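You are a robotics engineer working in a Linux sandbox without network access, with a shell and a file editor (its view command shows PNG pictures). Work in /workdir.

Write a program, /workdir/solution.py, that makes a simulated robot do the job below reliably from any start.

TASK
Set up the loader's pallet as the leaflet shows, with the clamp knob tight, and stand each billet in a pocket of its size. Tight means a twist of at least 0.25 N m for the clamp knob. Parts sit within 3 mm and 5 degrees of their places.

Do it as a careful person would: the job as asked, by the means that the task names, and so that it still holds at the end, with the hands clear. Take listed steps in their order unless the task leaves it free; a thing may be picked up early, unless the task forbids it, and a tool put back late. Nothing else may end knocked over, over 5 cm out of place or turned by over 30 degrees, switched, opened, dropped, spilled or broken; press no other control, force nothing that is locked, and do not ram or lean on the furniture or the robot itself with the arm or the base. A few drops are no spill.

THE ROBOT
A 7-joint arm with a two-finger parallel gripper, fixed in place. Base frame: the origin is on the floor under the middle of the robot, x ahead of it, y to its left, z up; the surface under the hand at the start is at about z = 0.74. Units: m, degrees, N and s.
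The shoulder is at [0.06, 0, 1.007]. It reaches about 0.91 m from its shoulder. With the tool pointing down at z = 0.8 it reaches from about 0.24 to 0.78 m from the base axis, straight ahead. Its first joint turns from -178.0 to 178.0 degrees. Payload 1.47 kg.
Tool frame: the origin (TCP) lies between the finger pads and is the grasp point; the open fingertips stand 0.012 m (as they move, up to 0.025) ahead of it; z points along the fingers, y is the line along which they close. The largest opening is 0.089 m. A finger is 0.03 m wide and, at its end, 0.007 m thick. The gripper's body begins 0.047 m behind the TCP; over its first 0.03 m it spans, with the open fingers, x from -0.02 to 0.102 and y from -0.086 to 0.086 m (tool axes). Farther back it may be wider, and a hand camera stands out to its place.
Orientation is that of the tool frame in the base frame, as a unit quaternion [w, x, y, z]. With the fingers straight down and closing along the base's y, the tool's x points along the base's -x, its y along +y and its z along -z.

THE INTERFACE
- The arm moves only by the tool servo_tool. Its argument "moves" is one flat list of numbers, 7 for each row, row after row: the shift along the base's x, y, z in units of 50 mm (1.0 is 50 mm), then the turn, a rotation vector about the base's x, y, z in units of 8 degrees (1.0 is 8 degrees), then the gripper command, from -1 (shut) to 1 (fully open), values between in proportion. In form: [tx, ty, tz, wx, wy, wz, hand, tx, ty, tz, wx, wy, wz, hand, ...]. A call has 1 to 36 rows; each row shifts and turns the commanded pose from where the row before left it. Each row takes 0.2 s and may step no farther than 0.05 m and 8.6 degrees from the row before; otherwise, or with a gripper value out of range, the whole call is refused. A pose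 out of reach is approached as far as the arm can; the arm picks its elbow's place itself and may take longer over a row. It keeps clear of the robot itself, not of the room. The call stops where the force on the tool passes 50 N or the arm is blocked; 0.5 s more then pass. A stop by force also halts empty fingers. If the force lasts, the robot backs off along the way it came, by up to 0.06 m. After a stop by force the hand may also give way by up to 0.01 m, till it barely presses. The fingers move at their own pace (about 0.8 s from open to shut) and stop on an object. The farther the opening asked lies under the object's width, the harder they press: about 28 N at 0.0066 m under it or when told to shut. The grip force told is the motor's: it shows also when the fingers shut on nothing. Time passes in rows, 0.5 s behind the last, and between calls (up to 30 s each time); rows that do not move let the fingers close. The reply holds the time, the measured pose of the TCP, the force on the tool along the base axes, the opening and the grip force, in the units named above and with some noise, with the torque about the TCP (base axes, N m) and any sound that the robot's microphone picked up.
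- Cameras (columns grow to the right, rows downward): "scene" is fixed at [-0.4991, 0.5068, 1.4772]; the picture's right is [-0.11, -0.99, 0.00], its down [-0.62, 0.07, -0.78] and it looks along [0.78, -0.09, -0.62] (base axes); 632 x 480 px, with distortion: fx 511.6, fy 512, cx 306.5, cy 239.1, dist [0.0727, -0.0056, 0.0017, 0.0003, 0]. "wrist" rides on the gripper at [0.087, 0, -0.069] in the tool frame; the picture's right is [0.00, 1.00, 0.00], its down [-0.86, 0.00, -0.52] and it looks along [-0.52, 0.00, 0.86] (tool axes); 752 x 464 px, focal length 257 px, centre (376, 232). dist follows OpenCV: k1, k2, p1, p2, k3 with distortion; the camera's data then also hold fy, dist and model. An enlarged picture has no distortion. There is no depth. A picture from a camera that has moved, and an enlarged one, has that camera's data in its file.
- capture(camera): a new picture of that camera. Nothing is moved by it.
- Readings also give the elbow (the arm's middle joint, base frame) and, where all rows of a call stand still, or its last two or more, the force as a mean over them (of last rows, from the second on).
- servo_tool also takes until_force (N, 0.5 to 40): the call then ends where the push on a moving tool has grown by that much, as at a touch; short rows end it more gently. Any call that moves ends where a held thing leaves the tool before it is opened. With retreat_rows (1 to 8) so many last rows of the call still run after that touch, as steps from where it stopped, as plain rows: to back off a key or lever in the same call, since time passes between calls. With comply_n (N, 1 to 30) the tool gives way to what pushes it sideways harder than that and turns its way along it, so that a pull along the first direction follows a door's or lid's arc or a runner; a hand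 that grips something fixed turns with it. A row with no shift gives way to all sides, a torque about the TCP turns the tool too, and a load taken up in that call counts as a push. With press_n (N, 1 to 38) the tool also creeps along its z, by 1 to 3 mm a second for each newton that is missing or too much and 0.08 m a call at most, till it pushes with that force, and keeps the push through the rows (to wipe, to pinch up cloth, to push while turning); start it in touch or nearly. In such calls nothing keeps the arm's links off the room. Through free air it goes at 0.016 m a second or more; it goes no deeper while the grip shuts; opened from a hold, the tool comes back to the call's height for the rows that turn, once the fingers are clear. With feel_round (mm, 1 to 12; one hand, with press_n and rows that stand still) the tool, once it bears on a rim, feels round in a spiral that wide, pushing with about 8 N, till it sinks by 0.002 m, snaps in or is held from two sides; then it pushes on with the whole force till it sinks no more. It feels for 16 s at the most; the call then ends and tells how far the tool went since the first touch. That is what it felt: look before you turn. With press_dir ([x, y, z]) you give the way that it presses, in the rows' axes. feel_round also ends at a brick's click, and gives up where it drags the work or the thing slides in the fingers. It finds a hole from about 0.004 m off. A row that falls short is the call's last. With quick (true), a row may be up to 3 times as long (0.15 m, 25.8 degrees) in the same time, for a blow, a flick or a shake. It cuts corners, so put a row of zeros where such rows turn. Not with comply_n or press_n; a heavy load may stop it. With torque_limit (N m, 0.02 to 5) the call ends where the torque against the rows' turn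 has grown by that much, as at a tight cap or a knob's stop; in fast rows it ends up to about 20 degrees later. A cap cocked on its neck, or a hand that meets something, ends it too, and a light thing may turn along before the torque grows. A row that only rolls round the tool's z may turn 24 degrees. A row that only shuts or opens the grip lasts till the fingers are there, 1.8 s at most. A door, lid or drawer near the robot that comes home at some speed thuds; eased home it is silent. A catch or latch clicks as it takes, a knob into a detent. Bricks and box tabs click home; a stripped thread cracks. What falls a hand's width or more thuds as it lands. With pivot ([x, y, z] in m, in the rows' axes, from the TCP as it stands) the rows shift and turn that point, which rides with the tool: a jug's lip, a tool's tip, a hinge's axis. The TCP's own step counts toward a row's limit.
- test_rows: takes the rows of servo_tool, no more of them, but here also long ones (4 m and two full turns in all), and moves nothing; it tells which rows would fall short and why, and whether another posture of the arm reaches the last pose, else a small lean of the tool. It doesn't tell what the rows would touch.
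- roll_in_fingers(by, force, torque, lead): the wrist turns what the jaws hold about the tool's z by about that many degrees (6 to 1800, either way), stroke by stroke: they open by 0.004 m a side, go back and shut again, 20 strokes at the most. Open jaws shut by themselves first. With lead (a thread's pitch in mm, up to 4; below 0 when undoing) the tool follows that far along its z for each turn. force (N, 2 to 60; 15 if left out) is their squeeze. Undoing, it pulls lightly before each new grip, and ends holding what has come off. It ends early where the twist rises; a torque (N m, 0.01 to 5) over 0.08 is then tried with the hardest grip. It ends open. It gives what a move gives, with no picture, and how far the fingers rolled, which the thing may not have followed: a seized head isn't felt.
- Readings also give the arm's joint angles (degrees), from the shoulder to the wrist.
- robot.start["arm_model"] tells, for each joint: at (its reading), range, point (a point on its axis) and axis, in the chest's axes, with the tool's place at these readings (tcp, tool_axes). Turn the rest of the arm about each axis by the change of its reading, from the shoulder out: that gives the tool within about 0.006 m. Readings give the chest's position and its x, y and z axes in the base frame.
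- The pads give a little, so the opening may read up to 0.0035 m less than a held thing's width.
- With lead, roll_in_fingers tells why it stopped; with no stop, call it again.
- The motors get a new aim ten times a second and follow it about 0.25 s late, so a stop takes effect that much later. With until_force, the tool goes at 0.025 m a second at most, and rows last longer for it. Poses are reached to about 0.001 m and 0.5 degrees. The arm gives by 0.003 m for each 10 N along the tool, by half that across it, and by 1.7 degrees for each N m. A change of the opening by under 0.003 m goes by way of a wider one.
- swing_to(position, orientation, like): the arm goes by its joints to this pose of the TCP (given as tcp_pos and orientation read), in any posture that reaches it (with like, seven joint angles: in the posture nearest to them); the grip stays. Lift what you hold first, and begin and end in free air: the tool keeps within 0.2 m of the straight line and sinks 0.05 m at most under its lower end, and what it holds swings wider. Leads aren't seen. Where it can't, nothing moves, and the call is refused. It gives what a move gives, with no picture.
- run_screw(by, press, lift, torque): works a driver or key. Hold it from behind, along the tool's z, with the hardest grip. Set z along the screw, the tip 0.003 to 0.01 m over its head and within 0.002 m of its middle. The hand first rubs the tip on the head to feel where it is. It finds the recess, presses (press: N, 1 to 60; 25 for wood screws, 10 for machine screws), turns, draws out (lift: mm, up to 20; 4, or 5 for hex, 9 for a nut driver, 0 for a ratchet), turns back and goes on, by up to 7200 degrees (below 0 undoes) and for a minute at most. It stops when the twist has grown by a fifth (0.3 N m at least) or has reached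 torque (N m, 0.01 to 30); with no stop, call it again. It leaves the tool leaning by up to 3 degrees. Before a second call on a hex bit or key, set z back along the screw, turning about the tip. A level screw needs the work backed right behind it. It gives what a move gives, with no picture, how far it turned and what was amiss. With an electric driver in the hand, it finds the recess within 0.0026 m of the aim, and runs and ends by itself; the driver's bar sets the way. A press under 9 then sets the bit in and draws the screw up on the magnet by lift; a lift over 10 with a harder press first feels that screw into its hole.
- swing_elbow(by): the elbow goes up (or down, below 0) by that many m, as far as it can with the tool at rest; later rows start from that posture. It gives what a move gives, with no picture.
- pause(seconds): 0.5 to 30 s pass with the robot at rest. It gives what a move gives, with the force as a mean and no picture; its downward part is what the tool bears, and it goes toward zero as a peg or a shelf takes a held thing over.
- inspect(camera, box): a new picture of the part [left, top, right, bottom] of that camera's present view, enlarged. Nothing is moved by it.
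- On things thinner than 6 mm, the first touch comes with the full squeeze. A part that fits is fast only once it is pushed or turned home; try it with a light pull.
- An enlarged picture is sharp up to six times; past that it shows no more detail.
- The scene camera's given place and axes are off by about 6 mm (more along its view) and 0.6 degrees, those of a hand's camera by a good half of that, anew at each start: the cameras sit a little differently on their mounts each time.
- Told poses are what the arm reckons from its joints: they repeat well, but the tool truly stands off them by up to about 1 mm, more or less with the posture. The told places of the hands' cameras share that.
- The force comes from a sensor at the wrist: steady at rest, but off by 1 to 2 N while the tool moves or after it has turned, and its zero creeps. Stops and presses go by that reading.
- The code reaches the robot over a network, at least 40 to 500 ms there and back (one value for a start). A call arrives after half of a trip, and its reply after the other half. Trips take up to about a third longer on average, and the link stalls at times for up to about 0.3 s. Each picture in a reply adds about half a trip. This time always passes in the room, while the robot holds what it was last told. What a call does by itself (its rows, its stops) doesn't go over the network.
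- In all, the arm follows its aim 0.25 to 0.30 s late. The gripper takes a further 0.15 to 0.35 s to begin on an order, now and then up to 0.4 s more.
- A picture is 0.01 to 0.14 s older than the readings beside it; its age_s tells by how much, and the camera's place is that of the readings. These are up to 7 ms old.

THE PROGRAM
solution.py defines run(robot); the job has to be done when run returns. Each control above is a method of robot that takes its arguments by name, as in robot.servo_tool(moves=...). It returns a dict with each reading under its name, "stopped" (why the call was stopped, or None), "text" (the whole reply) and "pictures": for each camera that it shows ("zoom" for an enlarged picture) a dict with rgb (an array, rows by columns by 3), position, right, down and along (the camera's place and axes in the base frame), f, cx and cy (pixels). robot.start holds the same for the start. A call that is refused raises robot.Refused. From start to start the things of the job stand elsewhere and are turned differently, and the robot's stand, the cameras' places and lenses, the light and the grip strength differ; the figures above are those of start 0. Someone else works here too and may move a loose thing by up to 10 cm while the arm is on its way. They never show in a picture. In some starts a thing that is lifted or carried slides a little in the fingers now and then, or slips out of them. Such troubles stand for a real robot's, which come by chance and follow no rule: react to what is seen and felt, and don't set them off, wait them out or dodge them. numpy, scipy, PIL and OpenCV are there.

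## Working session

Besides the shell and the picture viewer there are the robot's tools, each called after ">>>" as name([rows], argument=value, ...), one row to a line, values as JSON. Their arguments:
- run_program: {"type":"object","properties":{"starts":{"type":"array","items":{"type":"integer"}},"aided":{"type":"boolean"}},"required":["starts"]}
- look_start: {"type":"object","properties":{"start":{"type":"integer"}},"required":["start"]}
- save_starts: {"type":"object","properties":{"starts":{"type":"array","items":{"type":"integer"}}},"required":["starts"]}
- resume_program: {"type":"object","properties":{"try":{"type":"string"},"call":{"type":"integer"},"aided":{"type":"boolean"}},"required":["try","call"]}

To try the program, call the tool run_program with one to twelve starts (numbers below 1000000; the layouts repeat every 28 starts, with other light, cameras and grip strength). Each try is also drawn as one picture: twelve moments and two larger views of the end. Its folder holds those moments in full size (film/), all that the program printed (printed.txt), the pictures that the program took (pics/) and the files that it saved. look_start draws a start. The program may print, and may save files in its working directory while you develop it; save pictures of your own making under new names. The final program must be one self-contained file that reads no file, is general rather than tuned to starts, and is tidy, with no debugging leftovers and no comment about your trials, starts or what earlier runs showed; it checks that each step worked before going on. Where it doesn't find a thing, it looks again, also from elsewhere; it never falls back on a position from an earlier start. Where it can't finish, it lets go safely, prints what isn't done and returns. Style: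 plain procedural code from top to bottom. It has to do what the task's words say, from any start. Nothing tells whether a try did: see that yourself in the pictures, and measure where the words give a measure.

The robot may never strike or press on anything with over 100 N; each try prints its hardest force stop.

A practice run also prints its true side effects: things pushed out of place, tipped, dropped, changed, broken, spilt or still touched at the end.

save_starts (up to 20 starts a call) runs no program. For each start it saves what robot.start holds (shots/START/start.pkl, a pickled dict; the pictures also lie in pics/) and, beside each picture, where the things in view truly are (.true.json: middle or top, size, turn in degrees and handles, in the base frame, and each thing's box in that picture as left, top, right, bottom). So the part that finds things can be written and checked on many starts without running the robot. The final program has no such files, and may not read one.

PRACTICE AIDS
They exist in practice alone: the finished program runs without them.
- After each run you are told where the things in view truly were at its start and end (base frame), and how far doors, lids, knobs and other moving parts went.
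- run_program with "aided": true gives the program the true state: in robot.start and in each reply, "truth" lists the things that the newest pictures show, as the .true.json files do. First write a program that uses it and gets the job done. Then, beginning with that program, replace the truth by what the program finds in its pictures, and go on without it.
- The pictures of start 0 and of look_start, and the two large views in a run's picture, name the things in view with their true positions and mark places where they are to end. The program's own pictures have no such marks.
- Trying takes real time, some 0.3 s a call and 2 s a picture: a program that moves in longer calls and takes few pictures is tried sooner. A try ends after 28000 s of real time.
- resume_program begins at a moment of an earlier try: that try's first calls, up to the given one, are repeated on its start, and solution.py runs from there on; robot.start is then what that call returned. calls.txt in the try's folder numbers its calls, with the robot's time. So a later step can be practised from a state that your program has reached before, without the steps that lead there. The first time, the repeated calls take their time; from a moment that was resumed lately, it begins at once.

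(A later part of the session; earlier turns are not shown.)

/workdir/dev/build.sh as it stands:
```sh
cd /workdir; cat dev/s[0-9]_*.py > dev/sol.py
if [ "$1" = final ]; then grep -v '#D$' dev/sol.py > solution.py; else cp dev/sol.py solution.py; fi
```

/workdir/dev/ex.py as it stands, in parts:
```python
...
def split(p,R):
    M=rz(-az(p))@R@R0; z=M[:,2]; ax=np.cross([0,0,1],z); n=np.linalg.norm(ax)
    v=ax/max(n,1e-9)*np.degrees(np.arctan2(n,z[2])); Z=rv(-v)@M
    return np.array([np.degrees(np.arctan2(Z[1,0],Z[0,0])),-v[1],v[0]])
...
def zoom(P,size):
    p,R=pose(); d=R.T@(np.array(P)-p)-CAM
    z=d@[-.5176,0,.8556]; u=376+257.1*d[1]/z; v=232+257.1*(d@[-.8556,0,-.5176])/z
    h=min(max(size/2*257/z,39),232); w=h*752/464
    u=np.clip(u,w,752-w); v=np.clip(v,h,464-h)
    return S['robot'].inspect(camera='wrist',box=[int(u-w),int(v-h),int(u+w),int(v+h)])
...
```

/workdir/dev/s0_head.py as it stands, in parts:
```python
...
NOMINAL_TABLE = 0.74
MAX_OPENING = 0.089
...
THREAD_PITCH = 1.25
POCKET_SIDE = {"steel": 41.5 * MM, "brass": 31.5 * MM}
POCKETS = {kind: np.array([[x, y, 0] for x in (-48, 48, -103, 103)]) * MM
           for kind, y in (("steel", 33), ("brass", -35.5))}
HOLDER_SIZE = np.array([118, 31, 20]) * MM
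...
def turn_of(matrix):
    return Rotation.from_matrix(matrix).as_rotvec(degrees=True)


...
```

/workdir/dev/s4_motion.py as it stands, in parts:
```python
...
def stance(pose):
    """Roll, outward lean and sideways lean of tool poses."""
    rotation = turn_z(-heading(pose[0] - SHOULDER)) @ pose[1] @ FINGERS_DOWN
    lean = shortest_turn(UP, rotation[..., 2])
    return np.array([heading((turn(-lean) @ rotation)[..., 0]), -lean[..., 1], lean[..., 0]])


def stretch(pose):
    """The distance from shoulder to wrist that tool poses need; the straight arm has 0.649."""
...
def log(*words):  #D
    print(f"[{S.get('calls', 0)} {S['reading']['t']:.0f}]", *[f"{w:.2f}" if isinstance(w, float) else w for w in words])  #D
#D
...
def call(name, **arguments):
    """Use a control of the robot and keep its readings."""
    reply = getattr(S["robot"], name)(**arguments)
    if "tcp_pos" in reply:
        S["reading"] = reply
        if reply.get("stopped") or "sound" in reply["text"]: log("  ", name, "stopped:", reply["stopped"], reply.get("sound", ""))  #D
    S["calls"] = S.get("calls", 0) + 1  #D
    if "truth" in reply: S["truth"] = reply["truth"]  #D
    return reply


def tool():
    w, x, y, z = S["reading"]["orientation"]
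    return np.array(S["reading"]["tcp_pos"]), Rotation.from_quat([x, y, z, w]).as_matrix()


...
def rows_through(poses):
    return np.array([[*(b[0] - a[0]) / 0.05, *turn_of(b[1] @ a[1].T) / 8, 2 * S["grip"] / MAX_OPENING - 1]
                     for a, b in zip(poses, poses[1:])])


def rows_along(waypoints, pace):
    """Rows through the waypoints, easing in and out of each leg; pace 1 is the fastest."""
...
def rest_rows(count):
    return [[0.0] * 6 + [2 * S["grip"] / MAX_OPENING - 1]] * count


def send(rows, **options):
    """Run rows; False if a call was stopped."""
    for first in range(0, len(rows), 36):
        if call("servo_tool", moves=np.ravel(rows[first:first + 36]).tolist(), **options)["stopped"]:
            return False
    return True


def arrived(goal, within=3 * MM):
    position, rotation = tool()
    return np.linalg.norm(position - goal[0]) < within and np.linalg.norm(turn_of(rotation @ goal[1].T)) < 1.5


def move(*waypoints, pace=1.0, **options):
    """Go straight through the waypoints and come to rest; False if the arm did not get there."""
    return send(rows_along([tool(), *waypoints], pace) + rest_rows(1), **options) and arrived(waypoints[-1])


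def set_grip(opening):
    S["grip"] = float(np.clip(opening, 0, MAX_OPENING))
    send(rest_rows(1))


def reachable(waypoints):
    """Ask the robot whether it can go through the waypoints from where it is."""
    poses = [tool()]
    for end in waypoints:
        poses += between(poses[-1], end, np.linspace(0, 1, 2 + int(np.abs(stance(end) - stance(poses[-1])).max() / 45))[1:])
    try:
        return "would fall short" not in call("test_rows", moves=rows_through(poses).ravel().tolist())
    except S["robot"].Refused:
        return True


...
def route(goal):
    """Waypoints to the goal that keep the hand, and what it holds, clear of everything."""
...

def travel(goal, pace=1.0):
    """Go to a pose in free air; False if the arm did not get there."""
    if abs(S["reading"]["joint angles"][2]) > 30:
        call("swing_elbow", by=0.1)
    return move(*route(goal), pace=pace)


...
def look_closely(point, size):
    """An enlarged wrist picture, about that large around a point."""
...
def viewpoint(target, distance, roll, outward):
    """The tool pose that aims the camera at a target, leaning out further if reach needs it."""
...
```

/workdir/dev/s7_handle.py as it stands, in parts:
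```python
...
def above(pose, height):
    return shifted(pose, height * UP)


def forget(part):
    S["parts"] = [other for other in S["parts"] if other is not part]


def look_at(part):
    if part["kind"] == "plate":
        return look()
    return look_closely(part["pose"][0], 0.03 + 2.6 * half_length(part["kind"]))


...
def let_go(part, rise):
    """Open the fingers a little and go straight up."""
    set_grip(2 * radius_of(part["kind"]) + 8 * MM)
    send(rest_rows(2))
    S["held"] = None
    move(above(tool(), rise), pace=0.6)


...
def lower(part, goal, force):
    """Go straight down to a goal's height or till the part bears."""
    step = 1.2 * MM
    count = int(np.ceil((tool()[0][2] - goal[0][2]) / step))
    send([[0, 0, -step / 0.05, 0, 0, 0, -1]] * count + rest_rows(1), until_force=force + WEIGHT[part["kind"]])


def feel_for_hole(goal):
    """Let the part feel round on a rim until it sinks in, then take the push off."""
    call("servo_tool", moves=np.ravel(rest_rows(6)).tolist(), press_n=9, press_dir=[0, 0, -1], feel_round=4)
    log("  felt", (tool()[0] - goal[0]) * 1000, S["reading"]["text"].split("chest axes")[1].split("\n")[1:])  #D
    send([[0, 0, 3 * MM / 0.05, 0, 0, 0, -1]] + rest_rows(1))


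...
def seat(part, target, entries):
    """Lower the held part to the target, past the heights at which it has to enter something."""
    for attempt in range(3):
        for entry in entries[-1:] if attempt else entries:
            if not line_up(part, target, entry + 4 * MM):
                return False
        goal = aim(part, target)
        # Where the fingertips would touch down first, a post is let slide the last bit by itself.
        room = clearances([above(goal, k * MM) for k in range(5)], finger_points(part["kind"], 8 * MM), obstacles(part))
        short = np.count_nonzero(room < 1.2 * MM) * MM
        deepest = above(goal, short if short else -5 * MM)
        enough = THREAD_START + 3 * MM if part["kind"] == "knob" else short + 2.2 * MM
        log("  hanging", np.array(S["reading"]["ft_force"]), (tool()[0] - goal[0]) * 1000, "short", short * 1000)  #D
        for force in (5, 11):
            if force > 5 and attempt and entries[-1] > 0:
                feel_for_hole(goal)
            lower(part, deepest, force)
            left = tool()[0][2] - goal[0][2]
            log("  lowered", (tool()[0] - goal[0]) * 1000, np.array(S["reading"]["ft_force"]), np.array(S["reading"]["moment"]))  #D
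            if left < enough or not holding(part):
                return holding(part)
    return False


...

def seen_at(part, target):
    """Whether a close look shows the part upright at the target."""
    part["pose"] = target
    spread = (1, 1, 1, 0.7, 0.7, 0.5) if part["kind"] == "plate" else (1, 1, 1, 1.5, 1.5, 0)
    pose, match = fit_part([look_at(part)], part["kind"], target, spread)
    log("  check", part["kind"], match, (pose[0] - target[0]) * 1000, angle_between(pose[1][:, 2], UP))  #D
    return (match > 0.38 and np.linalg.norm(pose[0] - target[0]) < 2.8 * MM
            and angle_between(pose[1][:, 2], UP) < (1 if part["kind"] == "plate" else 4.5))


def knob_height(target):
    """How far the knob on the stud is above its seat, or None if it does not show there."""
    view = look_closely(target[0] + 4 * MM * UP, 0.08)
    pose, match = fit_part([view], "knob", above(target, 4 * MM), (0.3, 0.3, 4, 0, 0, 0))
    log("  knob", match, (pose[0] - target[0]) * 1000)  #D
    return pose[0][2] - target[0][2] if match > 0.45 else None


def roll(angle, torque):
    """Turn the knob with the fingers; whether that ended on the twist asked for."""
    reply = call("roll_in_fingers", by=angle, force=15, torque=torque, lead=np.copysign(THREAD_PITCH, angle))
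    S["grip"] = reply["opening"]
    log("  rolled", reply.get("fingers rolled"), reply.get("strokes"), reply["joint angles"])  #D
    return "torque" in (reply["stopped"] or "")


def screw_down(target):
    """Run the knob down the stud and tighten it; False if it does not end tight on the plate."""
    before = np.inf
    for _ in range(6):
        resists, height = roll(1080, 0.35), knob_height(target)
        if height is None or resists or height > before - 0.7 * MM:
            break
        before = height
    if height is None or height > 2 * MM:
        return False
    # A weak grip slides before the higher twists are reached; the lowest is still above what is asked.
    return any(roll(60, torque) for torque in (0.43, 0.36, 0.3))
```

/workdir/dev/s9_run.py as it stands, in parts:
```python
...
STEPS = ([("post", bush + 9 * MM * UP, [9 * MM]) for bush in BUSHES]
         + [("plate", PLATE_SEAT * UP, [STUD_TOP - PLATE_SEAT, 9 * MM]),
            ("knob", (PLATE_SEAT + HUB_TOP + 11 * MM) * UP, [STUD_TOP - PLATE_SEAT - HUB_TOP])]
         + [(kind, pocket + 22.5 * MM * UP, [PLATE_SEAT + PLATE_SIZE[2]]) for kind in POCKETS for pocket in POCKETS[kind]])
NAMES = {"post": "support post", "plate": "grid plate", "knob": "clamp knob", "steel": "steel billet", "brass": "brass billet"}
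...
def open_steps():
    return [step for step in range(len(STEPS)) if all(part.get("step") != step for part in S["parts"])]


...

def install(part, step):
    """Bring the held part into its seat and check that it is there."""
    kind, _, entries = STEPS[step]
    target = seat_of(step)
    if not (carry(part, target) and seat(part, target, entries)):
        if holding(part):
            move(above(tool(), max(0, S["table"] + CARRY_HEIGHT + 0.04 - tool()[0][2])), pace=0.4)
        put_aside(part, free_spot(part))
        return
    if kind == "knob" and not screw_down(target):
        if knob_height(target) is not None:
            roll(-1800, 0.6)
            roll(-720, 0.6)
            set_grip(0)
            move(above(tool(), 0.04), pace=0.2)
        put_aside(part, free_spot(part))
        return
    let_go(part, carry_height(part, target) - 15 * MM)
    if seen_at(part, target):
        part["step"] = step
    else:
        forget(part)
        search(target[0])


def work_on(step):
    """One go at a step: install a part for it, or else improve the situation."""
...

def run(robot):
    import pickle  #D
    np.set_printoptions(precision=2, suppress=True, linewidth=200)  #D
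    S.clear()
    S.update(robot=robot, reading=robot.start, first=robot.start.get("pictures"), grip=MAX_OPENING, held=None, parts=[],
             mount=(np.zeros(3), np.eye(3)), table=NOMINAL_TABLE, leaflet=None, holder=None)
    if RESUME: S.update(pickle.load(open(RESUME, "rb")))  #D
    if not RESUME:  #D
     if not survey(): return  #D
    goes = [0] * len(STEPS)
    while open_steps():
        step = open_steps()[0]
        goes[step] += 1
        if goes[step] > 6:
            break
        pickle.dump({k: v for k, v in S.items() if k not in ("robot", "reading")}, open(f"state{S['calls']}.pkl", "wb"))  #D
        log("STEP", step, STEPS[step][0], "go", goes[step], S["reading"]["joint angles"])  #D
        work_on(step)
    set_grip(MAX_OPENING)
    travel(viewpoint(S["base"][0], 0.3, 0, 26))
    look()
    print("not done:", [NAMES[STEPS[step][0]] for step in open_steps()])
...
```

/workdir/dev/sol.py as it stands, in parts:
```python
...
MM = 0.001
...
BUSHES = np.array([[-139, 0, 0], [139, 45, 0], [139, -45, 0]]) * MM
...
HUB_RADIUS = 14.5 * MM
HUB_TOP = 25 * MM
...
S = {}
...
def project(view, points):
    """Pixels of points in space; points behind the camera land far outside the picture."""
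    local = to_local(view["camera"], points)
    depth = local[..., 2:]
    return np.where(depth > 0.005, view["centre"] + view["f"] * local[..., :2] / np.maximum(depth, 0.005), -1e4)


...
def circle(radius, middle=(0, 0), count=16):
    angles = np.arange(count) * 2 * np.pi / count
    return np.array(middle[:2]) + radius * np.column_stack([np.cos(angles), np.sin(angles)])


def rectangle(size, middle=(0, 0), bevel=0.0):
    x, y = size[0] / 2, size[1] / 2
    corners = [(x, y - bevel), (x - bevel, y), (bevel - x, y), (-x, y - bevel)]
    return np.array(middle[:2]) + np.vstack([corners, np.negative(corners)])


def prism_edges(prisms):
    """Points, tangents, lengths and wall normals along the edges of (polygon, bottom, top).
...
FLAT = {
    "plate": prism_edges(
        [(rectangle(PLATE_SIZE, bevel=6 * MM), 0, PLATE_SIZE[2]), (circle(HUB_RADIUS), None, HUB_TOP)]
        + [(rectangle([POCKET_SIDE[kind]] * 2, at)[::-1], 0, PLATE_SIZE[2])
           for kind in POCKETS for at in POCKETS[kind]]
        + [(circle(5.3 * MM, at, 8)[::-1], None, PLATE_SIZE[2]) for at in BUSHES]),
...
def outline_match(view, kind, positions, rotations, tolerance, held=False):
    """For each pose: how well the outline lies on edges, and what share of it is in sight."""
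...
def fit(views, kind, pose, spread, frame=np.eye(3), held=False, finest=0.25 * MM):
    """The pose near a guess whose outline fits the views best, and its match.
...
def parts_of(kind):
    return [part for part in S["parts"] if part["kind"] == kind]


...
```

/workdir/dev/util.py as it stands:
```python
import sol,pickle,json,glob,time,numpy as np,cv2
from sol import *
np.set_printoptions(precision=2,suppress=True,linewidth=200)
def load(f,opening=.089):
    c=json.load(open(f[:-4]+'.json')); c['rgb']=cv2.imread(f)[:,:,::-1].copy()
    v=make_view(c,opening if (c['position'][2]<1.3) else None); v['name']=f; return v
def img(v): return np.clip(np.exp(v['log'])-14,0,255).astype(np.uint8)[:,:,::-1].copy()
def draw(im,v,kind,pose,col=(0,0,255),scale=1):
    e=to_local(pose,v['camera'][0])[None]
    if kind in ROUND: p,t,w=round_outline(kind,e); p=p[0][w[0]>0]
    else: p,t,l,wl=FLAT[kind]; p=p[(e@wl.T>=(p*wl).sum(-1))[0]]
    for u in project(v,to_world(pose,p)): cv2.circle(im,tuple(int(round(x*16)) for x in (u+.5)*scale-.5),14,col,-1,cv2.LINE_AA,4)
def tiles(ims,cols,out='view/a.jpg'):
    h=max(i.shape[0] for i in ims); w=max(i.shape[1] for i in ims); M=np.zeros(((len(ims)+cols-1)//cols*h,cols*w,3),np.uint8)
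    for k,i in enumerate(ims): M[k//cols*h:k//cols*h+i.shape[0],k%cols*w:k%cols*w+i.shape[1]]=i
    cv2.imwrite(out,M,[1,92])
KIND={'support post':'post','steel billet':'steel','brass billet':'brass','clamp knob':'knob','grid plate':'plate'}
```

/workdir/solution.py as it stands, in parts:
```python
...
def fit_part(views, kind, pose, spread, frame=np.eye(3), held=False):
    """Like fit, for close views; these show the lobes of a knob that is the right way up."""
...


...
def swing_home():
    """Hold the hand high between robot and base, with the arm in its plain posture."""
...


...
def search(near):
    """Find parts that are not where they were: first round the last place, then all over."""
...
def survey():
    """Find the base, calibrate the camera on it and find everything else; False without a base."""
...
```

View /workdir/view/a.jpg

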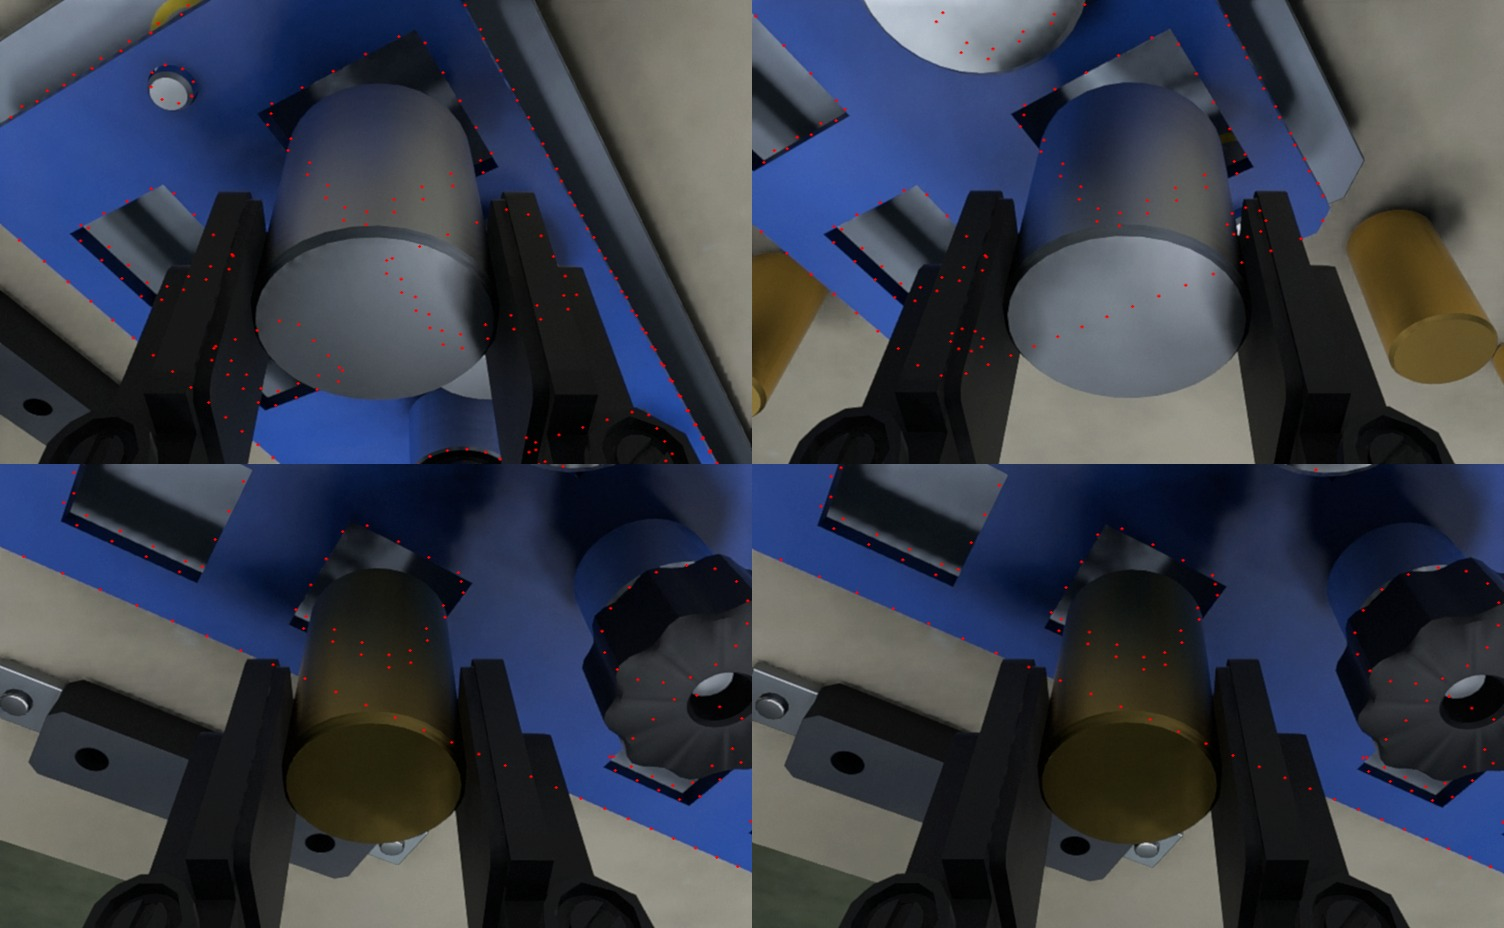

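```bash
cd /workdir && cat > dev/t8.py <<'E'
from util import *
import sol
V=[]
for run in ['runs/009_start2','runs/009_start25','runs/009_start23','runs/009_start5','runs/009_start9','runs/008_start18']:
    S.clear(); S.update(pickle.load(open(run+'/state2.pkl','rb'))); P=parts_of('plate')[0]['pose']
    Z=[load(f) for f in sorted(glob.glob(run+'/pics/*zoom.png'))]
    z=min([z for z in Z if z['opening']],key=lambda z:np.linalg.norm(project(z,P[0])-(376,232)))
    V.append([z,P])
def model(q):
    L,W,T,s1,s2,y1,y2,x1,x2=np.array(q)*MM
    FLAT['plate']=prism_edges([(rectangle((L,W),bevel=6*MM),0,T),(circle(HUB_RADIUS),None,HUB_TOP)]+[(rectangle([s]*2,(x,y))[::-1],0,T) for s,y in((s1,y1),(s2,y2)) for x in(-x1,x1,-x2,x2)]+[(circle(5.3*MM,at,8)[::-1],None,T) for at in BUSHES])
q=[302,130,5,41.5,31.5,33,-35.5,48,103]
for it in range(3):
    model(q)
    for v in V: v[1],m=fit([v[0]],'plate',v[1],(.5,.5,.3,.1,.1,.2)); print(round(m,2),end=' ')
    for k in range(9):
        ds=np.arange(-1,1.01,.1); sc=[]
        for d in ds:
            r=list(q); r[k]+=d; model(r); sc.append(np.mean([outline_match(v,'plate',p[0][None],p[1][None],.25*MM)[0][0] for v,p in V]))
        q[k]+=ds[np.argmax(sc)]
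    print(np.round(q,2))
model(q); v,p=V[1]; im=cv2.resize(img(v),None,fx=2,fy=2,interpolation=cv2.INTER_CUBIC); draw(im,v,'plate',p,scale=2); cv2.imwrite('view/a.jpg',im)
E
python dev/t8.py
```

```text
0.85 0.89 0.85 0.84 0.78 0.77 [301.8 129.8   4.9  41.7  31.7  33.1 -35.8  48.  103. ]
0.88 0.91 0.86 0.86 0.8 0.79 [301.8 129.8   4.7  41.7  31.7  33.1 -35.9  48.  103. ]
0.88 0.92 0.86 0.87 0.81 0.8 [301.8 129.9   4.6  41.6  31.7  33.1 -35.9  48.  103. ]
```

```bash
cd /workdir && python - <<'E'
s=open('dev/s0_head.py').read()
s=s.replace('("brass", -35.5)','("brass", -36)').replace('{"steel": 41.5 * MM, "brass": 31.5 * MM}','{"steel": 41.6 * MM, "brass": 31.6 * MM}')
open('dev/s0_head.py','w').write(s)
s=open('dev/s4_motion.py').read()
s=s.replace('''for w in words])  #D''','''for w in words], file=open("log.txt", "a"))  #D''')
s=s.replace('''        if reply.get("stopped") or "sound" in reply["text"]: log("  ", name, "stopped:", reply["stopped"], reply.get("sound", ""))  #D''',
'''        extra = reply["text"].split("chest axes")[-1].split("\\n")[1:]  #D
        extra = [e for e in extra if "changed by as much" not in e and not e.startswith(("fingers rolled", "strokes"))] + [e for e in reply["text"].split("\\n") if "sound" in e or "heard" in e]  #D
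        if extra and name != "test_rows": log("  !", name, extra)  #D''')
s=s.replace('''def travel(goal, pace=1.0):
    """Go to a pose in free air; False if the arm did not get there."""
    if abs(S["reading"]["joint angles"][2]) > 30:
        call("swing_elbow", by=0.1)
    return move(*route(goal), pace=pace)
''','''def raise_elbow():
    """The elbow drifts sideways as the hand rolls; put it back on top."""
    if abs(S["reading"]["joint angles"][2]) > 22:
        call("swing_elbow", by=0.1)
        log("  elbow", S["reading"]["joint angles"])  #D


def travel(goal, pace=1.0):
    """Go to a pose in free air; False if the arm did not get there."""
    raise_elbow()
    return move(*route(goal), pace=pace)
''')
s=s.replace('''    return send(rows_along([tool(), *waypoints], pace) + rest_rows(1), **options) and arrived(waypoints[-1])
''','''    done = send(rows_along([tool(), *waypoints], pace) + rest_rows(1), **options) and arrived(waypoints[-1])
    if not done: log("  MOVE SHORT", (tool()[0] - waypoints[-1][0]) * 1000, turn_of(tool()[1] @ waypoints[-1][1].T), stance(waypoints[-1]), stretch(waypoints[-1]), S["reading"]["joint angles"], S["reading"]["stopped"])  #D
    return done
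''')
s=s.replace('''        return "would fall short" not in call("test_rows", moves=rows_through(poses).ravel().tolist())
''','''        reply = call("test_rows", moves=rows_through(poses).ravel().tolist())
        if "would fall short" in reply: log("  UNREACHABLE", stance(waypoints[-1]), stretch(waypoints[-1]), reply["text"][:300])  #D
        return "would fall short" not in reply
''')
open('dev/s4_motion.py','w').write(s)

s=open('dev/s7_handle.py').read()
s=s.replace("short if short else -5 * MM","short if short else -9 * MM")
s=s.replace('''        for force in (5, 11):
            if force > 5 and attempt and entries[-1] > 0:
                feel_for_hole(goal)
''','''        for force in (5, 9):
            if force > 5 and entries[-1] > 0 and tool()[0][2] - goal[0][2] > entries[-1] - 4.5 * MM:
                feel_for_hole(goal)
''')
s=s.replace('''    log("  felt", (tool()[0] - goal[0]) * 1000, S["reading"]["text"].split("chest axes")[1].split("\\n")[1:])  #D''','''    log("  felt", (tool()[0] - goal[0]) * 1000)  #D''')
s=s.replace('''def seen_at(part, target):
    """Whether a close look shows the part upright at the target."""
    part["pose"] = target
''','''def seen_at(part, target, view):
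    """Whether a close view shows the part upright at the target."""
''').replace('''fit_part([look_at(part)], part["kind"], target, spread)''','''fit_part([view], part["kind"], target, spread)''')
s=s.replace('''    """Turn the knob with the fingers; whether that ended on the twist asked for."""
''','''    """Turn the knob with the fingers; whether that ended on the twist asked for."""
    raise_elbow()
''')
s=s.replace('''    before = np.inf
    for _ in range(6):
        resists, height = roll(1080, 0.35), knob_height(target)
        if height is None or resists or height > before - 0.7 * MM:
            break
        before = height
''','''    heights = [np.inf, np.inf]
    for _ in range(8):
        resists, height = roll(1080, 0.35), knob_height(target)
        if height is None or resists or height > heights[-2] - MM:
            break
        heights.append(height)
''')
open('dev/s7_handle.py','w').write(s)

s=open('dev/s9_run.py').read()
s=s.replace('''    if seen_at(part, target):
        part["step"] = step
    else:
        forget(part)
        search(target[0])
''','''    part.update(pose=target, step=step)
    if not seen_at(part, target, look_at(part)):
        confirm(part)
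''')
s=s.replace('''def install(''','''def confirm(part):
    """Look at an installed part from other sides; if it is not in its seat, find where it is."""
    for roll_angle in (50, -50):
        travel(viewpoint(part["pose"][0], 0.2, roll_angle, 0))
        if seen_at(part, part["pose"], look_at(part)):
            return
    log("NOT SEATED", part["kind"])  #D
    forget(part)
    search(part["pose"][0])


def install(''')
a=s.index('def run(robot)')
s=s[:a]+'''def check_pallet():
    """With the hand clear, see that all that shows of the finished pallet is still in place."""
    set_grip(MAX_OPENING)
    travel(viewpoint(S["base"][0], 0.3, 0, 26))
    view = look_closely(S["base"][0], 0.3)
    for part in [part for part in S["parts"] if part["kind"] != "post"]:
        if not seen_at(part, part["pose"], view):
            confirm(part)


def do_job():
    """Work through the steps in the leaflet's order, with several goes at each."""
    goes = [0] * len(STEPS)
    while open_steps():
        # A billet that will not go in does not hold up the others; any other step does.
        steps = [step for step in open_steps() if goes[step] < 8]
        if not steps or steps[0] != open_steps()[0] and STEPS[open_steps()[0]][0] not in POCKETS:
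            return
        step = steps[0]
        if goes[step] > 1:
            move(above(tool(), max(0, S["table"] + 0.2 - tool()[0][2])))
            swing_home()
        goes[step] += 1
        import pickle; pickle.dump({k: v for k, v in S.items() if k not in ("robot", "reading")}, open(f"state{S['calls']}.pkl", "wb"))  #D
        log("STEP", step, STEPS[step][0], "go", goes[step], S["reading"]["joint angles"])  #D
        work_on(step)
        if not open_steps():
            check_pallet()


def withdraw():
    """Put down whatever is still held and take the hand clear."""
    if S["held"] is not None:
        lower(S["held"], above(tool(), S["table"] + 0.02 - tool()[0][2]), 5)
        let_go(S["held"], 0.05)
    move(above(tool(), max(0, S["table"] + 0.22 - tool()[0][2])))
    set_grip(MAX_OPENING)


def run(robot):
    np.set_printoptions(precision=2, suppress=True, linewidth=200)  #D
    S.clear()
    S.update(robot=robot, reading=robot.start, first=robot.start.get("pictures"), grip=MAX_OPENING, held=None, parts=[],
             mount=(np.zeros(3), np.eye(3)), table=NOMINAL_TABLE, leaflet=None, holder=None)
    if RESUME: import pickle; S.update(pickle.load(open(RESUME, "rb"))); do_job(); withdraw(); print(open_steps()); return  #D
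    try:
        if survey():
            do_job()
        else:
            print("The pallet base was not found.")
    except robot.Refused as refusal:
        print("The robot refused a call:", refusal)
    withdraw()
    if open_steps():
        print("Not done:", ", ".join(NAMES[STEPS[step][0]] for step in open_steps()))
    else:
        print("The pallet is set up.")
RESUME = None  #D
'''
open('dev/s9_run.py','w').write(s)
E
cat > dev/odd.sh <<'E'
# only the unusual lines of the logs
for r in "$@"; do echo "== $r"; grep -E "!|LOST|SHORT|UNREACH|ASIDE|NOT SEATED|go [2-9]|examine|neighbour|felt|missing \['|plans [a-z]* 0|(seen [a-z]*|in hand|check [a-z]*) 0\.[0-4]" $r/log.txt | grep -v "twist at the wrist rose\|it sank and bears" | cut -c1-${W:-200} | head -${N:-25}; done
E
sh dev/build.sh; python -c "
import ast;ast.parse(open('/workdir/solution.py').read())"; nproc
```

```text
2
```

>>> run_program(starts=[9,18,23,24,14,0])

```text
start 9: the program ran to its end; ended at 1007 s after 428 calls; force stops 0; side effects: none; picture: runs/017_start9/film.png
truly, at the start (base frame, m): support post middle [0.472, 0.262, 0.758], turned 143.0 degrees; support post middle [0.235, 0.428, 0.758], turned 76.0 degrees; support post middle [0.301, 0.469, 0.749], turned -45.0 degrees; grid plate middle [0.191, 0.702, 0.752], turned -120.0 degrees; steel billet middle [0.466, 0.192, 0.762], turned -36.0 degrees; steel billet middle [0.546, 0.1, 0.762], turned 164.0 degrees; steel billet middle [0.78, 0.206, 0.762], turned 38.0 degrees; steel billet middle [0.589, 0.2, 0.762], turned -72.0 degrees; brass billet middle [0.625, 0.489, 0.762], turned 136.0 degrees; brass billet middle [0.366, 0.275, 0.762], turned 118.0 degrees; brass billet middle [0.636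, 0.36, 0.762], turned 105.0 degrees; brass billet middle [0.728, 0.167, 0.762], turned 153.0 degrees; clamp knob middle [0.545, 0.284, 0.751], turned 119.0 degrees
truly, at the end (base frame, m): support post middle [0.551, 0.425, 0.765], turned 158.0 degrees; support post middle [0.323, 0.59, 0.765], turned 91.0 degrees; support post middle [0.295, 0.466, 0.749], turned 154.0 degrees; grid plate middle [0.191, 0.702, 0.752], turned -120.0 degrees; steel billet middle [0.466, 0.192, 0.762], turned -36.0 degrees; steel billet middle [0.546, 0.1, 0.762], turned 164.0 degrees; steel billet middle [0.589, 0.2, 0.762], turned -72.0 degrees; brass billet middle [0.625, 0.489, 0.762], turned 136.0 degrees; brass billet middle [0.366, 0.275, 0.762], turned 118.0 degrees; brass billet middle [0.636, 0.36, 0.762], turned 105.0 degrees; clamp knob middle [0.545, 0.284, 0.751], turned 119.0 degrees; pallet base middle [0.421, 0.491, 0.777], turned -45.0 degrees; leaflet middle [0.626, 0.695, 0.873], turned -45.0 degrees
Not done: support post, grid plate, clamp knob, steel billet, steel billet, steel billet, steel billet, brass billet, brass billet, brass billet, brass billet

start 18: the program ran to its end; ended at 586 s after 237 calls; force stops 0; side effects: none; picture: runs/017_start18/film.png
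truly, at the start (base frame, m): support post middle [0.277, 0.384, 0.749], turned 133.0 degrees; support post middle [0.407, 0.141, 0.758], turned 137.0 degrees; support post middle [0.544, 0.19, 0.758], turned -8.0 degrees; grid plate middle [0.165, 0.644, 0.752], turned -84.0 degrees; steel billet middle [0.428, 0.225, 0.762], turned -32.0 degrees; steel billet middle [0.491, 0.138, 0.762], turned 64.0 degrees; steel billet middle [0.687, 0.266, 0.762], turned 147.0 degrees; steel billet middle [0.778, 0.244, 0.762], turned -136.0 degrees; brass billet middle [0.853, 0.206, 0.762], turned -173.0 degrees; brass billet middle [0.601, 0.103, 0.762], turned -163.0 degrees; brass billet middle [0.729, 0.053, 0.762], turned 160.0 degrees; brass billet middle [0.669, 0.327, 0.762], turned 135.0 degrees; clamp knob middle [0.577, 0.023, 0.751], turned 70.0 degrees; pallet base middle [0.456, 0.385, 0.777], turned -45.0 degrees
truly, at the end (base frame, m): support post middle [0.277, 0.384, 0.749], turned 133.0 degrees; support post middle [0.358, 0.484, 0.765], turned -178.0 degrees; support post middle [0.587, 0.319, 0.765], turned -8.0 degrees; grid plate middle [0.188, 0.541, 0.752], turned 45.0 degrees; steel billet middle [0.428, 0.225, 0.762], turned -32.0 degrees; steel billet middle [0.491, 0.138, 0.762], turned 64.0 degrees; steel billet middle [0.687, 0.266, 0.762], turned 147.0 degrees; steel billet middle [0.778, 0.244, 0.762], turned -136.0 degrees; brass billet middle [0.601, 0.103, 0.762], turned -163.0 degrees; brass billet middle [0.669, 0.327, 0.762], turned 135.0 degrees; clamp knob middle [0.577, 0.023, 0.751], turned 70.0 degrees; pallet base middle [0.456, 0.385, 0.777], turned -45.0 degrees
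Not done: support post, grid plate, clamp knob, steel billet, steel billet, steel billet, steel billet, brass billet, brass billet, brass billet, brass billet

start 23: the program ran to its end; ended at 742 s after 371 calls; force stops 0; side effects: none; picture: runs/017_start23/film.png
truly, at the start (base frame, m): support post middle [0.542, -0.071, 0.758], turned 129.0 degrees; support post middle [0.498, 0.067, 0.758], turned -23.0 degrees; support post middle [0.638, -0.179, 0.758], turned -19.0 degrees; grid plate middle [0.721, 0.533, 0.752], turned -136.0 degrees; steel billet middle [0.714, -0.121, 0.762], turned -151.0 degrees; steel billet middle [0.568, -0.288, 0.762], turned 99.0 degrees; steel billet middle [0.548, 0.093, 0.762], turned -7.0 degrees; steel billet middle [0.746, -0.208, 0.762], turned 49.0 degrees; brass billet middle [0.512, -0.179, 0.762], turned 136.0 degrees; brass billet middle [0.678, -0.238, 0.762], turned -166.0 degrees; brass billet middle [0.559, -0.004, 0.762], turned -130.0 degrees; brass billet middle [0.89, -0.122, 0.762], turned -46.0 degrees; clamp knob middle [0.61, -0.1, 0.751], turned -118.0 degrees
truly, at the end (base frame, m): support post middle [0.74, 0.011, 0.765], turned 144.0 degrees; support post middle [0.695, 0.289, 0.765], turned -8.0 degrees; support post middle [0.65, 0.011, 0.765], turned -4.0 degrees; grid plate middle [0.695, 0.15, 0.786], turned -90.0 degrees; steel billet middle [0.729, 0.102, 0.778], turned -151.0 degrees; steel billet middle [0.728, 0.048, 0.778], turned -170.0 degrees; steel billet middle [0.728, 0.198, 0.778], turned -7.0 degrees; steel billet middle [0.728, 0.254, 0.778], turned 121.0 degrees; brass billet middle [0.66, 0.103, 0.778], turned 166.0 degrees; brass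 billet middle [0.659, 0.253, 0.778], turned -121.0 degrees; brass billet middle [0.66, 0.199, 0.778], turned -100.0 degrees; brass billet middle [0.66, 0.047, 0.778], turned -31.0 degrees; clamp knob middle [0.695, 0.15, 0.81], turned -152.0 degrees; pallet base middle [0.695, 0.15, 0.777], turned -90.0 degrees; leaflet middle [0.997, 0.227, 0.873], turned -88.0 degrees
The pallet is set up.

start 24: the program ran to its end; ended at 707 s after 308 calls; force stops 0; side effects: none; picture: runs/017_start24/film.png
truly, at the start (base frame, m): support post middle [0.463, 0.141, 0.758], turned 82.0 degrees; support post middle [0.13, 0.361, 0.758], turned -172.0 degrees; support post middle [0.254, 0.344, 0.758], turned 145.0 degrees; grid plate middle [0.148, 0.591, 0.752], turned -152.0 degrees; steel billet middle [0.355, 0.195, 0.762], turned -30.0 degrees; steel billet middle [0.644, 0.194, 0.762], turned -71.0 degrees; steel billet middle [0.761, 0.35, 0.762], turned -109.0 degrees; steel billet middle [0.682, 0.086, 0.762], turned -179.0 degrees; brass billet middle [0.523, 0.107, 0.762], turned 108.0 degrees; brass billet middle [0.67, 0.328, 0.762], turned 77.0 degrees; brass billet middle [0.536, 0.012, 0.762], turned -119.0 degrees; brass billet middle [0.609, -0.001, 0.762], turned -43.0 degrees; clamp knob middle [0.414, 0.112, 0.751], turned 118.0 degrees; pallet base middle [0.385, 0.385, 0.777], turned -45.0 degrees; leaflet middle [0.545, 0.629, 0.873], turned -42.0 degrees
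truly, at the end (base frame, m): support post middle [0.516, 0.319, 0.765], turned 98.0 degrees; support post middle [0.287, 0.484, 0.765], turned 173.0 degrees; support post middle [0.262, 0.452, 0.765], turned 138.0 degrees; grid plate middle [0.069, 0.584, 0.752], turned 45.0 degrees; steel billet middle [0.355, 0.195, 0.762], turned -30.0 degrees; steel billet middle [0.644, 0.194, 0.762], turned -71.0 degrees; steel billet middle [0.761, 0.35, 0.762], turned -109.0 degrees; steel billet middle [0.682, 0.086, 0.762], turned -179.0 degrees; brass billet middle [0.523, 0.107, 0.762], turned 108.0 degrees; brass billet middle [0.67, 0.328, 0.762], turned 77.0 degrees; brass billet middle [0.536, 0.012, 0.762], turned -119.0 degrees; brass billet middle [0.609, -0.001, 0.762], turned -43.0 degrees; clamp knob middle [0.414, 0.112, 0.751], turned 118.0 degrees; pallet base middle [0.385, 0.385, 0.777], turned -45.0 degrees; leaflet middle [0.545, 0.629, 0.873], turned -42.0 degrees
Not done: support post, grid plate, clamp knob, steel billet, steel billet, steel billet, steel billet, brass billet, brass billet, brass billet, brass billet

start 14: the program ran to its end; ended at 912 s after 460 calls; force stops 0; side effects: none; picture: runs/017_start14/film.png
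truly, at the start (base frame, m): support post middle [0.311, 0.52, 0.758], turned 122.0 degrees; support post middle [0.493, 0.324, 0.758], turned 85.0 degrees; support post middle [0.591, 0.255, 0.758], turned 18.0 degrees; grid plate middle [0.252, 0.783, 0.752], turned -95.0 degrees; steel billet middle [0.773, 0.168, 0.762], turned -7.0 degrees; steel billet middle [0.412, 0.307, 0.762], turned 151.0 degrees; steel billet middle [0.725, 0.242, 0.762], turned 87.0 degrees; steel billet middle [0.853, 0.28, 0.762], turned 125.0 degrees; brass billet middle [0.573, 0.19, 0.762], turned -93.0 degrees; brass billet middle [0.751, 0.081, 0.762], turned -106.0 degrees; brass billet middle [0.667, 0.067, 0.762], turned 48.0 degrees; brass billet middle [0.675, 0.354, 0.762], turned 68.0 degrees; clamp knob middle [0.503, 0.231, 0.751], turned -155.0 degrees; pallet base middle [0.491, 0.491, 0.777], turned -45.0 degrees
truly, at the end (base frame, m): support post middle [0.621, 0.425, 0.765], turned 85.0 degrees; support post middle [0.558, 0.362, 0.765], turned 18.0 degrees; grid plate middle [0.491, 0.492, 0.786], turned -45.0 degrees; steel billet middle [0.442, 0.589, 0.778], turned 81.0 degrees; steel billet middle [0.482, 0.549, 0.778], turned -180.0 degrees; steel billet middle [0.549, 0.481, 0.778], turned 86.0 degrees; steel billet middle [0.588, 0.443, 0.778], turned -145.0 degrees; brass billet middle [0.5, 0.433, 0.778], turned -49.0 degrees; brass billet middle [0.393, 0.539, 0.778], turned -47.0 degrees; brass billet middle [0.539, 0.393, 0.778], turned -117.0 degrees; brass billet middle [0.432, 0.501, 0.778], turned 96.0 degrees; clamp knob middle [0.491, 0.491, 0.81], turned 180.0 degrees; pallet base middle [0.491, 0.491, 0.777], turned -45.0 degrees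; leaflet middle [0.721, 0.6, 0.873], turned -36.0 degrees
The pallet is set up.

start 0: the program ran to its end; ended at 828 s after 378 calls; force stops 0; side effects: none; picture: runs/017_start0/film.png
truly, at the start (base frame, m): support post middle [0.373, 0.298, 0.758], turned 153.0 degrees; support post middle [0.448, 0.297, 0.758], turned 57.0 degrees; support post middle [0.198, 0.562, 0.758], turned 58.0 degrees; grid plate middle [0.154, 0.718, 0.752], turned 24.0 degrees; steel billet middle [0.549, 0.298, 0.762], turned -5.0 degrees; steel billet middle [0.558, 0.532, 0.762], turned -132.0 degrees; steel billet middle [0.517, 0.216, 0.762], turned -53.0 degrees; steel billet middle [0.604, 0.167, 0.762], turned -83.0 degrees; brass billet middle [0.317, 0.343, 0.762], turned -124.0 degrees; brass billet middle [0.788, 0.34, 0.762], turned -103.0 degrees; brass billet middle [0.612, 0.344, 0.762], turned 55.0 degrees; brass billet middle [0.665, 0.282, 0.762], turned -132.0 degrees; clamp knob middle [0.416, 0.234, 0.751], turned 88.0 degrees; pallet base middle [0.385, 0.527, 0.777], turned -45.0 degrees
truly, at the end (base frame, m): support post middle [0.452, 0.397, 0.765], turned 153.0 degrees; support post middle [0.515, 0.46, 0.765], turned 72.0 degrees; support post middle [0.287, 0.625, 0.765], turned 72.0 degrees; grid plate middle [0.385, 0.526, 0.786], turned -45.0 degrees; steel billet middle [0.374, 0.583, 0.778], turned 24.0 degrees; steel billet middle [0.443, 0.516, 0.778], turned -162.0 degrees; steel billet middle [0.336, 0.623, 0.778], turned 23.0 degrees; steel billet middle [0.481, 0.478, 0.778], turned 6.0 degrees; brass billet middle [0.326, 0.535, 0.778], turned -109.0 degrees; brass billet middle [0.433, 0.428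, 0.778], turned -88.0 degrees; brass billet middle [0.393, 0.467, 0.778], turned 85.0 degrees; brass billet middle [0.287, 0.574, 0.778], turned -87.0 degrees; clamp knob middle [0.385, 0.527, 0.81], turned 41.0 degrees; pallet base middle [0.385, 0.527, 0.777], turned -45.0 degrees; leaflet middle [0.611, 0.693, 0.873], turned -45.0 degrees
The pallet is set up.
```

```bash
cd /workdir; N=14 sh dev/odd.sh runs/017_start{23,14,0}; for s in 9 18 24; do echo == $s; sed -n '/STEP 2 post go 1/,$p' runs/017_start$s/log.txt | cut -c1-190 | head -30; done
```

```text
== runs/017_start23
[47 83]   felt [-1.22 -0.81 -0.3 ]
== runs/017_start14
[148 246]   felt [-0.51 -0.45  8.38]
[167 445]   seen steel 0.19 [-27.88   0.87   0.  ]
[168 447] STEP 5 steel go 2 [26.7, 5.2, 14.6, 124.6, -2.0, 50.4, -2.6]
[171 449]   seen steel 0.04 [0.23 0.27 0.  ]
[180 460] STEP 5 steel go 3 [47.1, -21.2, 1.3, 128.3, 0.8, 52.6, -0.7]
[241 558]   ! servo_tool ['heard: thud', 'stopped in row 8: the held thing left the tool; the commanded pose is now the measured one', 'heard: thud']
[242 558]   MOVE SHORT [ 257.26 -327.04   39.9 ] [ -0.79   0.33 -72.09] [48.79  7.87  8.98] 0.60 [20.1, 37.4, 1.1, 73.5, 2.1, 58.1, -13.3] stopped in row 8: the held thing left the tool; the commanded
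[242 558] LOST steel 0.00 [0.7  0.25 0.93]
[252 570] STEP 7 steel go 2 [23.8, 28.0, -0.6, 88.3, -0.1, 37.7, 0.6]
[362 757]   ! servo_tool ['heard: thud', 'stopped in row 9: the held thing left the tool; the commanded pose is now the measured one', 'heard: thud']
[363 757]   MOVE SHORT [ 170.64 -294.74   -0.4 ] [ -0.09   0.21 -37.72] [1.86 0.46 0.01] 0.57 [30.6, 21.2, -5.6, 102.8, 2.6, 56.0, 1.5] stopped in row 9: the held thing left the tool; the commanded po
[363 757] LOST brass 0.00 [0.56 0.24 0.89]
[375 772] examine [20.  12.  53.6] [('brass', 0.71), ('brass', 0.21), ('brass', 0.28), ('brass', 0.2)] ['brass']
[377 776] examine [ 200. -284.   14.] [('brass', 0.19), ('brass', 0.14), ('brass', 0.3), ('brass', 0.26)] ['brass']
== runs/017_start0
[94 171]   felt [-0.6  -1.16 -0.79]
[181 486]   felt [-0.78 -2.1  -0.39]
[186 495]   MOVE SHORT [ 0.3 -0.4 -6. ] [0. 0. 0.] [-3.11  0.85  0.27] 0.59 [56.3, 43.3, 8.0, 71.9, -5.8, 64.3, 6.0] None
== 9
[75 134] STEP 2 post go 1 [43.9, 42.8, -4.4, 73.4, 3.2, 65.2, -5.9]
[75 134] plans post 0
[75 134] plans post 6 6.69 [-18.13  52.27 -17.12] 14.00 [-10.15   0.    23.36]
[75 134] ASIDE post [ 180. -140.   18.]
[79 168]   seen post 0.70 [-0.14 -0.6   0.  ]
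[82 174]   seen post 0.62 [0.02 0.32 0.  ]
[85 179]   shut 17.70 28.20 [0.1 0.2 0. ]
[88 182]   in hand 0.57 [ 0.25  0.28 -0.19] [ 0.   -0.13 -0.  ]
[91 203] LOST post 17.70 [0.29 0.46 0.77]
[96 211]   elbow [100.0, 28.8, -22.5, 148.4, 30.0, -45.6, 8.3]
[99 217]   elbow [19.2, 17.2, 63.2, 104.9, 152.2, -43.7, -155.3]
[102 220]   elbow [-2.9, 7.8, 68.0, 111.8, 165.4, -39.9, -166.2]
[105 224]   elbow [48.6, 22.0, 18.4, 87.8, 169.0, -45.6, -171.5]
[107 227] examine [  -8. -304.   14.] [('post', 0.13), ('post', 0.2), ('post', 0.2), ('post', 0.21)] ['post']
[108 229]   elbow [-34.5, 5.4, 101.8, 136.0, 170.1, -35.3, -169.0]
[110 231] examine [ -52. -268.   14.] [('post', 0.18), ('post', 0.17), ('post', 0.21), ('post', 0.24)] ['post']
[111 233]   elbow [15.7, 14.1, 61.5, 126.3, 157.6, -39.2, -156.3]
[113 235] examine [ -76. -116.   14.] [('post', 0.22), ('post', 0.2), ('post', 0.63), ('post', 0.26)] []
[113 235] parts plate0.74 brass0.79 brass0.78 steel0.77 steel0.76 brass0.76 brass0.75 steel0.75 steel0.75 knob0.65 post0.63 missing []
[113 235] STEP 2 post go 2 [32.6, 44.5, 52.8, 88.3, 136.8, -57.6, -148.5]
[113 235] plans post 0
[113 235] plans post 6 6.69 [-18.3   52.22 -17.27] 14.00 [-10.15   0.    23.36]
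[113 235] ASIDE post [ 180. -140.   18.]
[115 268]   elbow [43.0, 38.4, 34.1, 86.5, 152.9, -52.8, -159.8]
[118 271]   seen post 0.71 [-0.16 -0.12  0.  ]
[121 277]   seen post 0.64 [-0.09 -0.05  0.  ]
[124 282]   shut 17.70 27.40 [-0.1  0.3  0. ]
[127 285]   in hand 0.59 [0.09 0.53 0.06] [ 0.    0.22 -0.  ]
[130 306] LOST post 17.70 [0.29 0.46 0.77]
[137 318]   elbow [21.3, 15.8, 59.3, 104.6, 155.8, -43.0, -158.8]
== 18
[73 122] STEP 2 post go 1 [34.5, 34.8, -4.4, 86.8, 3.0, 59.4, -0.7]
[73 122] plans post 0
[73 122] plans post 0
[73 122] ASIDE post [-200. -140.   18.]
[73 122] plans plate 8 2.65 [-75.2  -0.    0. ] 14.00 [ 0.    0.   32.72]
[73 122] ASIDE plate [-380.  -40.    0.]
[76 155]   seen plate 0.80 [ 0.24 -0.23  0.  ]
[79 160]   seen plate 0.73 [-0.12 -0.1   0.  ]
[82 164]   shut 29.90 27.90 [-0.6 -1.4  0.3]
[88 176]   in hand 0.75 [ 0.1  -0.36  0.13] [0.24 0.19 0.12]
[91 180]   hanging [ 0.5  0.2 -4.2] [0.49 0.31 2.87] short 0.00
[92 182]   lowered [0.69 0.91 0.27] [-0.4 -0.9 -2.5] [ 0.26 -0.14  0.04]
[95 187] STEP 2 post go 2 [62.5, 40.2, 26.1, 80.0, -18.8, 64.3, -43.7]
[95 187] plans post 0
[95 187] plans post 0
[95 187] ASIDE post [-200. -140.   18.]
[95 187] plans plate 8 2.54 [53.98 -0.    0.  ] 14.00 [ 0.    0.   32.72]
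[95 187] ASIDE plate [-380.  -40.    0.]
[97 214]   elbow [72.0, 38.0, 12.5, 80.5, -9.0, 62.7, -49.1]
[99 216]   seen plate 0.77 [0.18 0.16 0.  ]
[102 221]   seen plate 0.71 [-0.01 -0.11  0.  ]
[105 225]   shut 29.90 28.30 [-0.1 -0.5  0.4]
[111 234]   in hand 0.76 [-0.28 -0.57 -0.19] [0.08 0.23 0.02]
[114 238]   hanging [ 0.2 -0.1 -4.4] [-0.7  -0.31  4.09] short 0.00
[115 240]   lowered [-0.5  -0.11  0.09] [ 0.1 -0.1 -3. ] [ 0.06 -0.05 -0.01]
[120 248] STEP 2 post go 3 [42.9, -21.0, 1.0, 127.9, 0.8, 53.2, -0.6]
[120 248] plans post 0
[120 248] plans post 0
[120 248] ASIDE post [-200. -140.   18.]
[120 248] plans plate 8 2.54 [53.98 -0.    0.  ] 14.00 [ 0.    0.   32.72]
== 24
[133 214] STEP 2 post go 1 [37.3, 23.8, -2.5, 104.3, 1.1, 53.0, 3.9]
[133 214] plans post 0
[133 214] plans post 0
[133 214] ASIDE post [-200. -140.   18.]
[133 214] plans plate 8 2.83 [36.96  0.    0.  ] 14.00 [-0.   -0.   32.72]
[133 214] ASIDE plate [-320.  -40.    0.]
[136 245]   seen plate 0.80 [-0.14  0.17  0.  ]
[139 250]   seen plate 0.78 [-0.08  0.13  0.  ]
[142 255]   shut 30.00 28.00 [0.5 0.3 0. ]
[146 259]   elbow [63.2, 31.5, 22.6, 93.0, -13.3, 58.0, -28.6]
[149 269]   in hand 0.76 [ 0.35  0.49 -0.38] [ 0.11  0.15 -0.56]
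[152 273]   hanging [ 0.1 -0.1 -3.9] [-0.12  0.01  3.48] short 0.00
[153 275]   lowered [0.28 0.81 0.18] [ 0.  -1.1 -1.3] [0.05 0.02 0.03]
[156 280] STEP 2 post go 2 [87.2, 28.0, -4.9, 95.9, 3.0, 56.2, 126.4]
[156 280] plans post 0
[156 280] plans post 0
[156 280] ASIDE post [-200. -120.   18.]
[156 280] plans plate 8 2.52 [51.93 -0.    0.  ] 14.00 [ 0.    0.   32.72]
[156 280] ASIDE plate [-320.  -40.    0.]
[159 314]   seen plate 0.80 [0.36 0.6  0.  ]
[162 320]   seen plate 0.71 [0.24 0.18 0.  ]
[165 324]   shut 30.00 28.00 [-0.1 -0.7  0.9]
[169 329]   elbow [74.8, 28.1, 9.9, 96.4, -5.7, 55.9, -48.2]
[172 335]   in hand 0.83 [-0.07 -0.08 -0.4 ] [-0.05  0.13 -0.04]
[175 339]   hanging [ 0.2 -0.1 -3.9] [ 0.12 -0.01  3.8 ] short 0.00
[176 341]   lowered [ 0.12 -0.31  0.3 ] [ 0.2  0.4 -1.8] [-0.17  0.14  0.01]
[181 349] STEP 2 post go 3 [48.9, -21.0, 0.8, 128.1, 0.4, 53.0, -0.2]
[181 349] plans post 0
[181 349] plans post 0
[181 349] ASIDE post [-200. -120.   18.]
```

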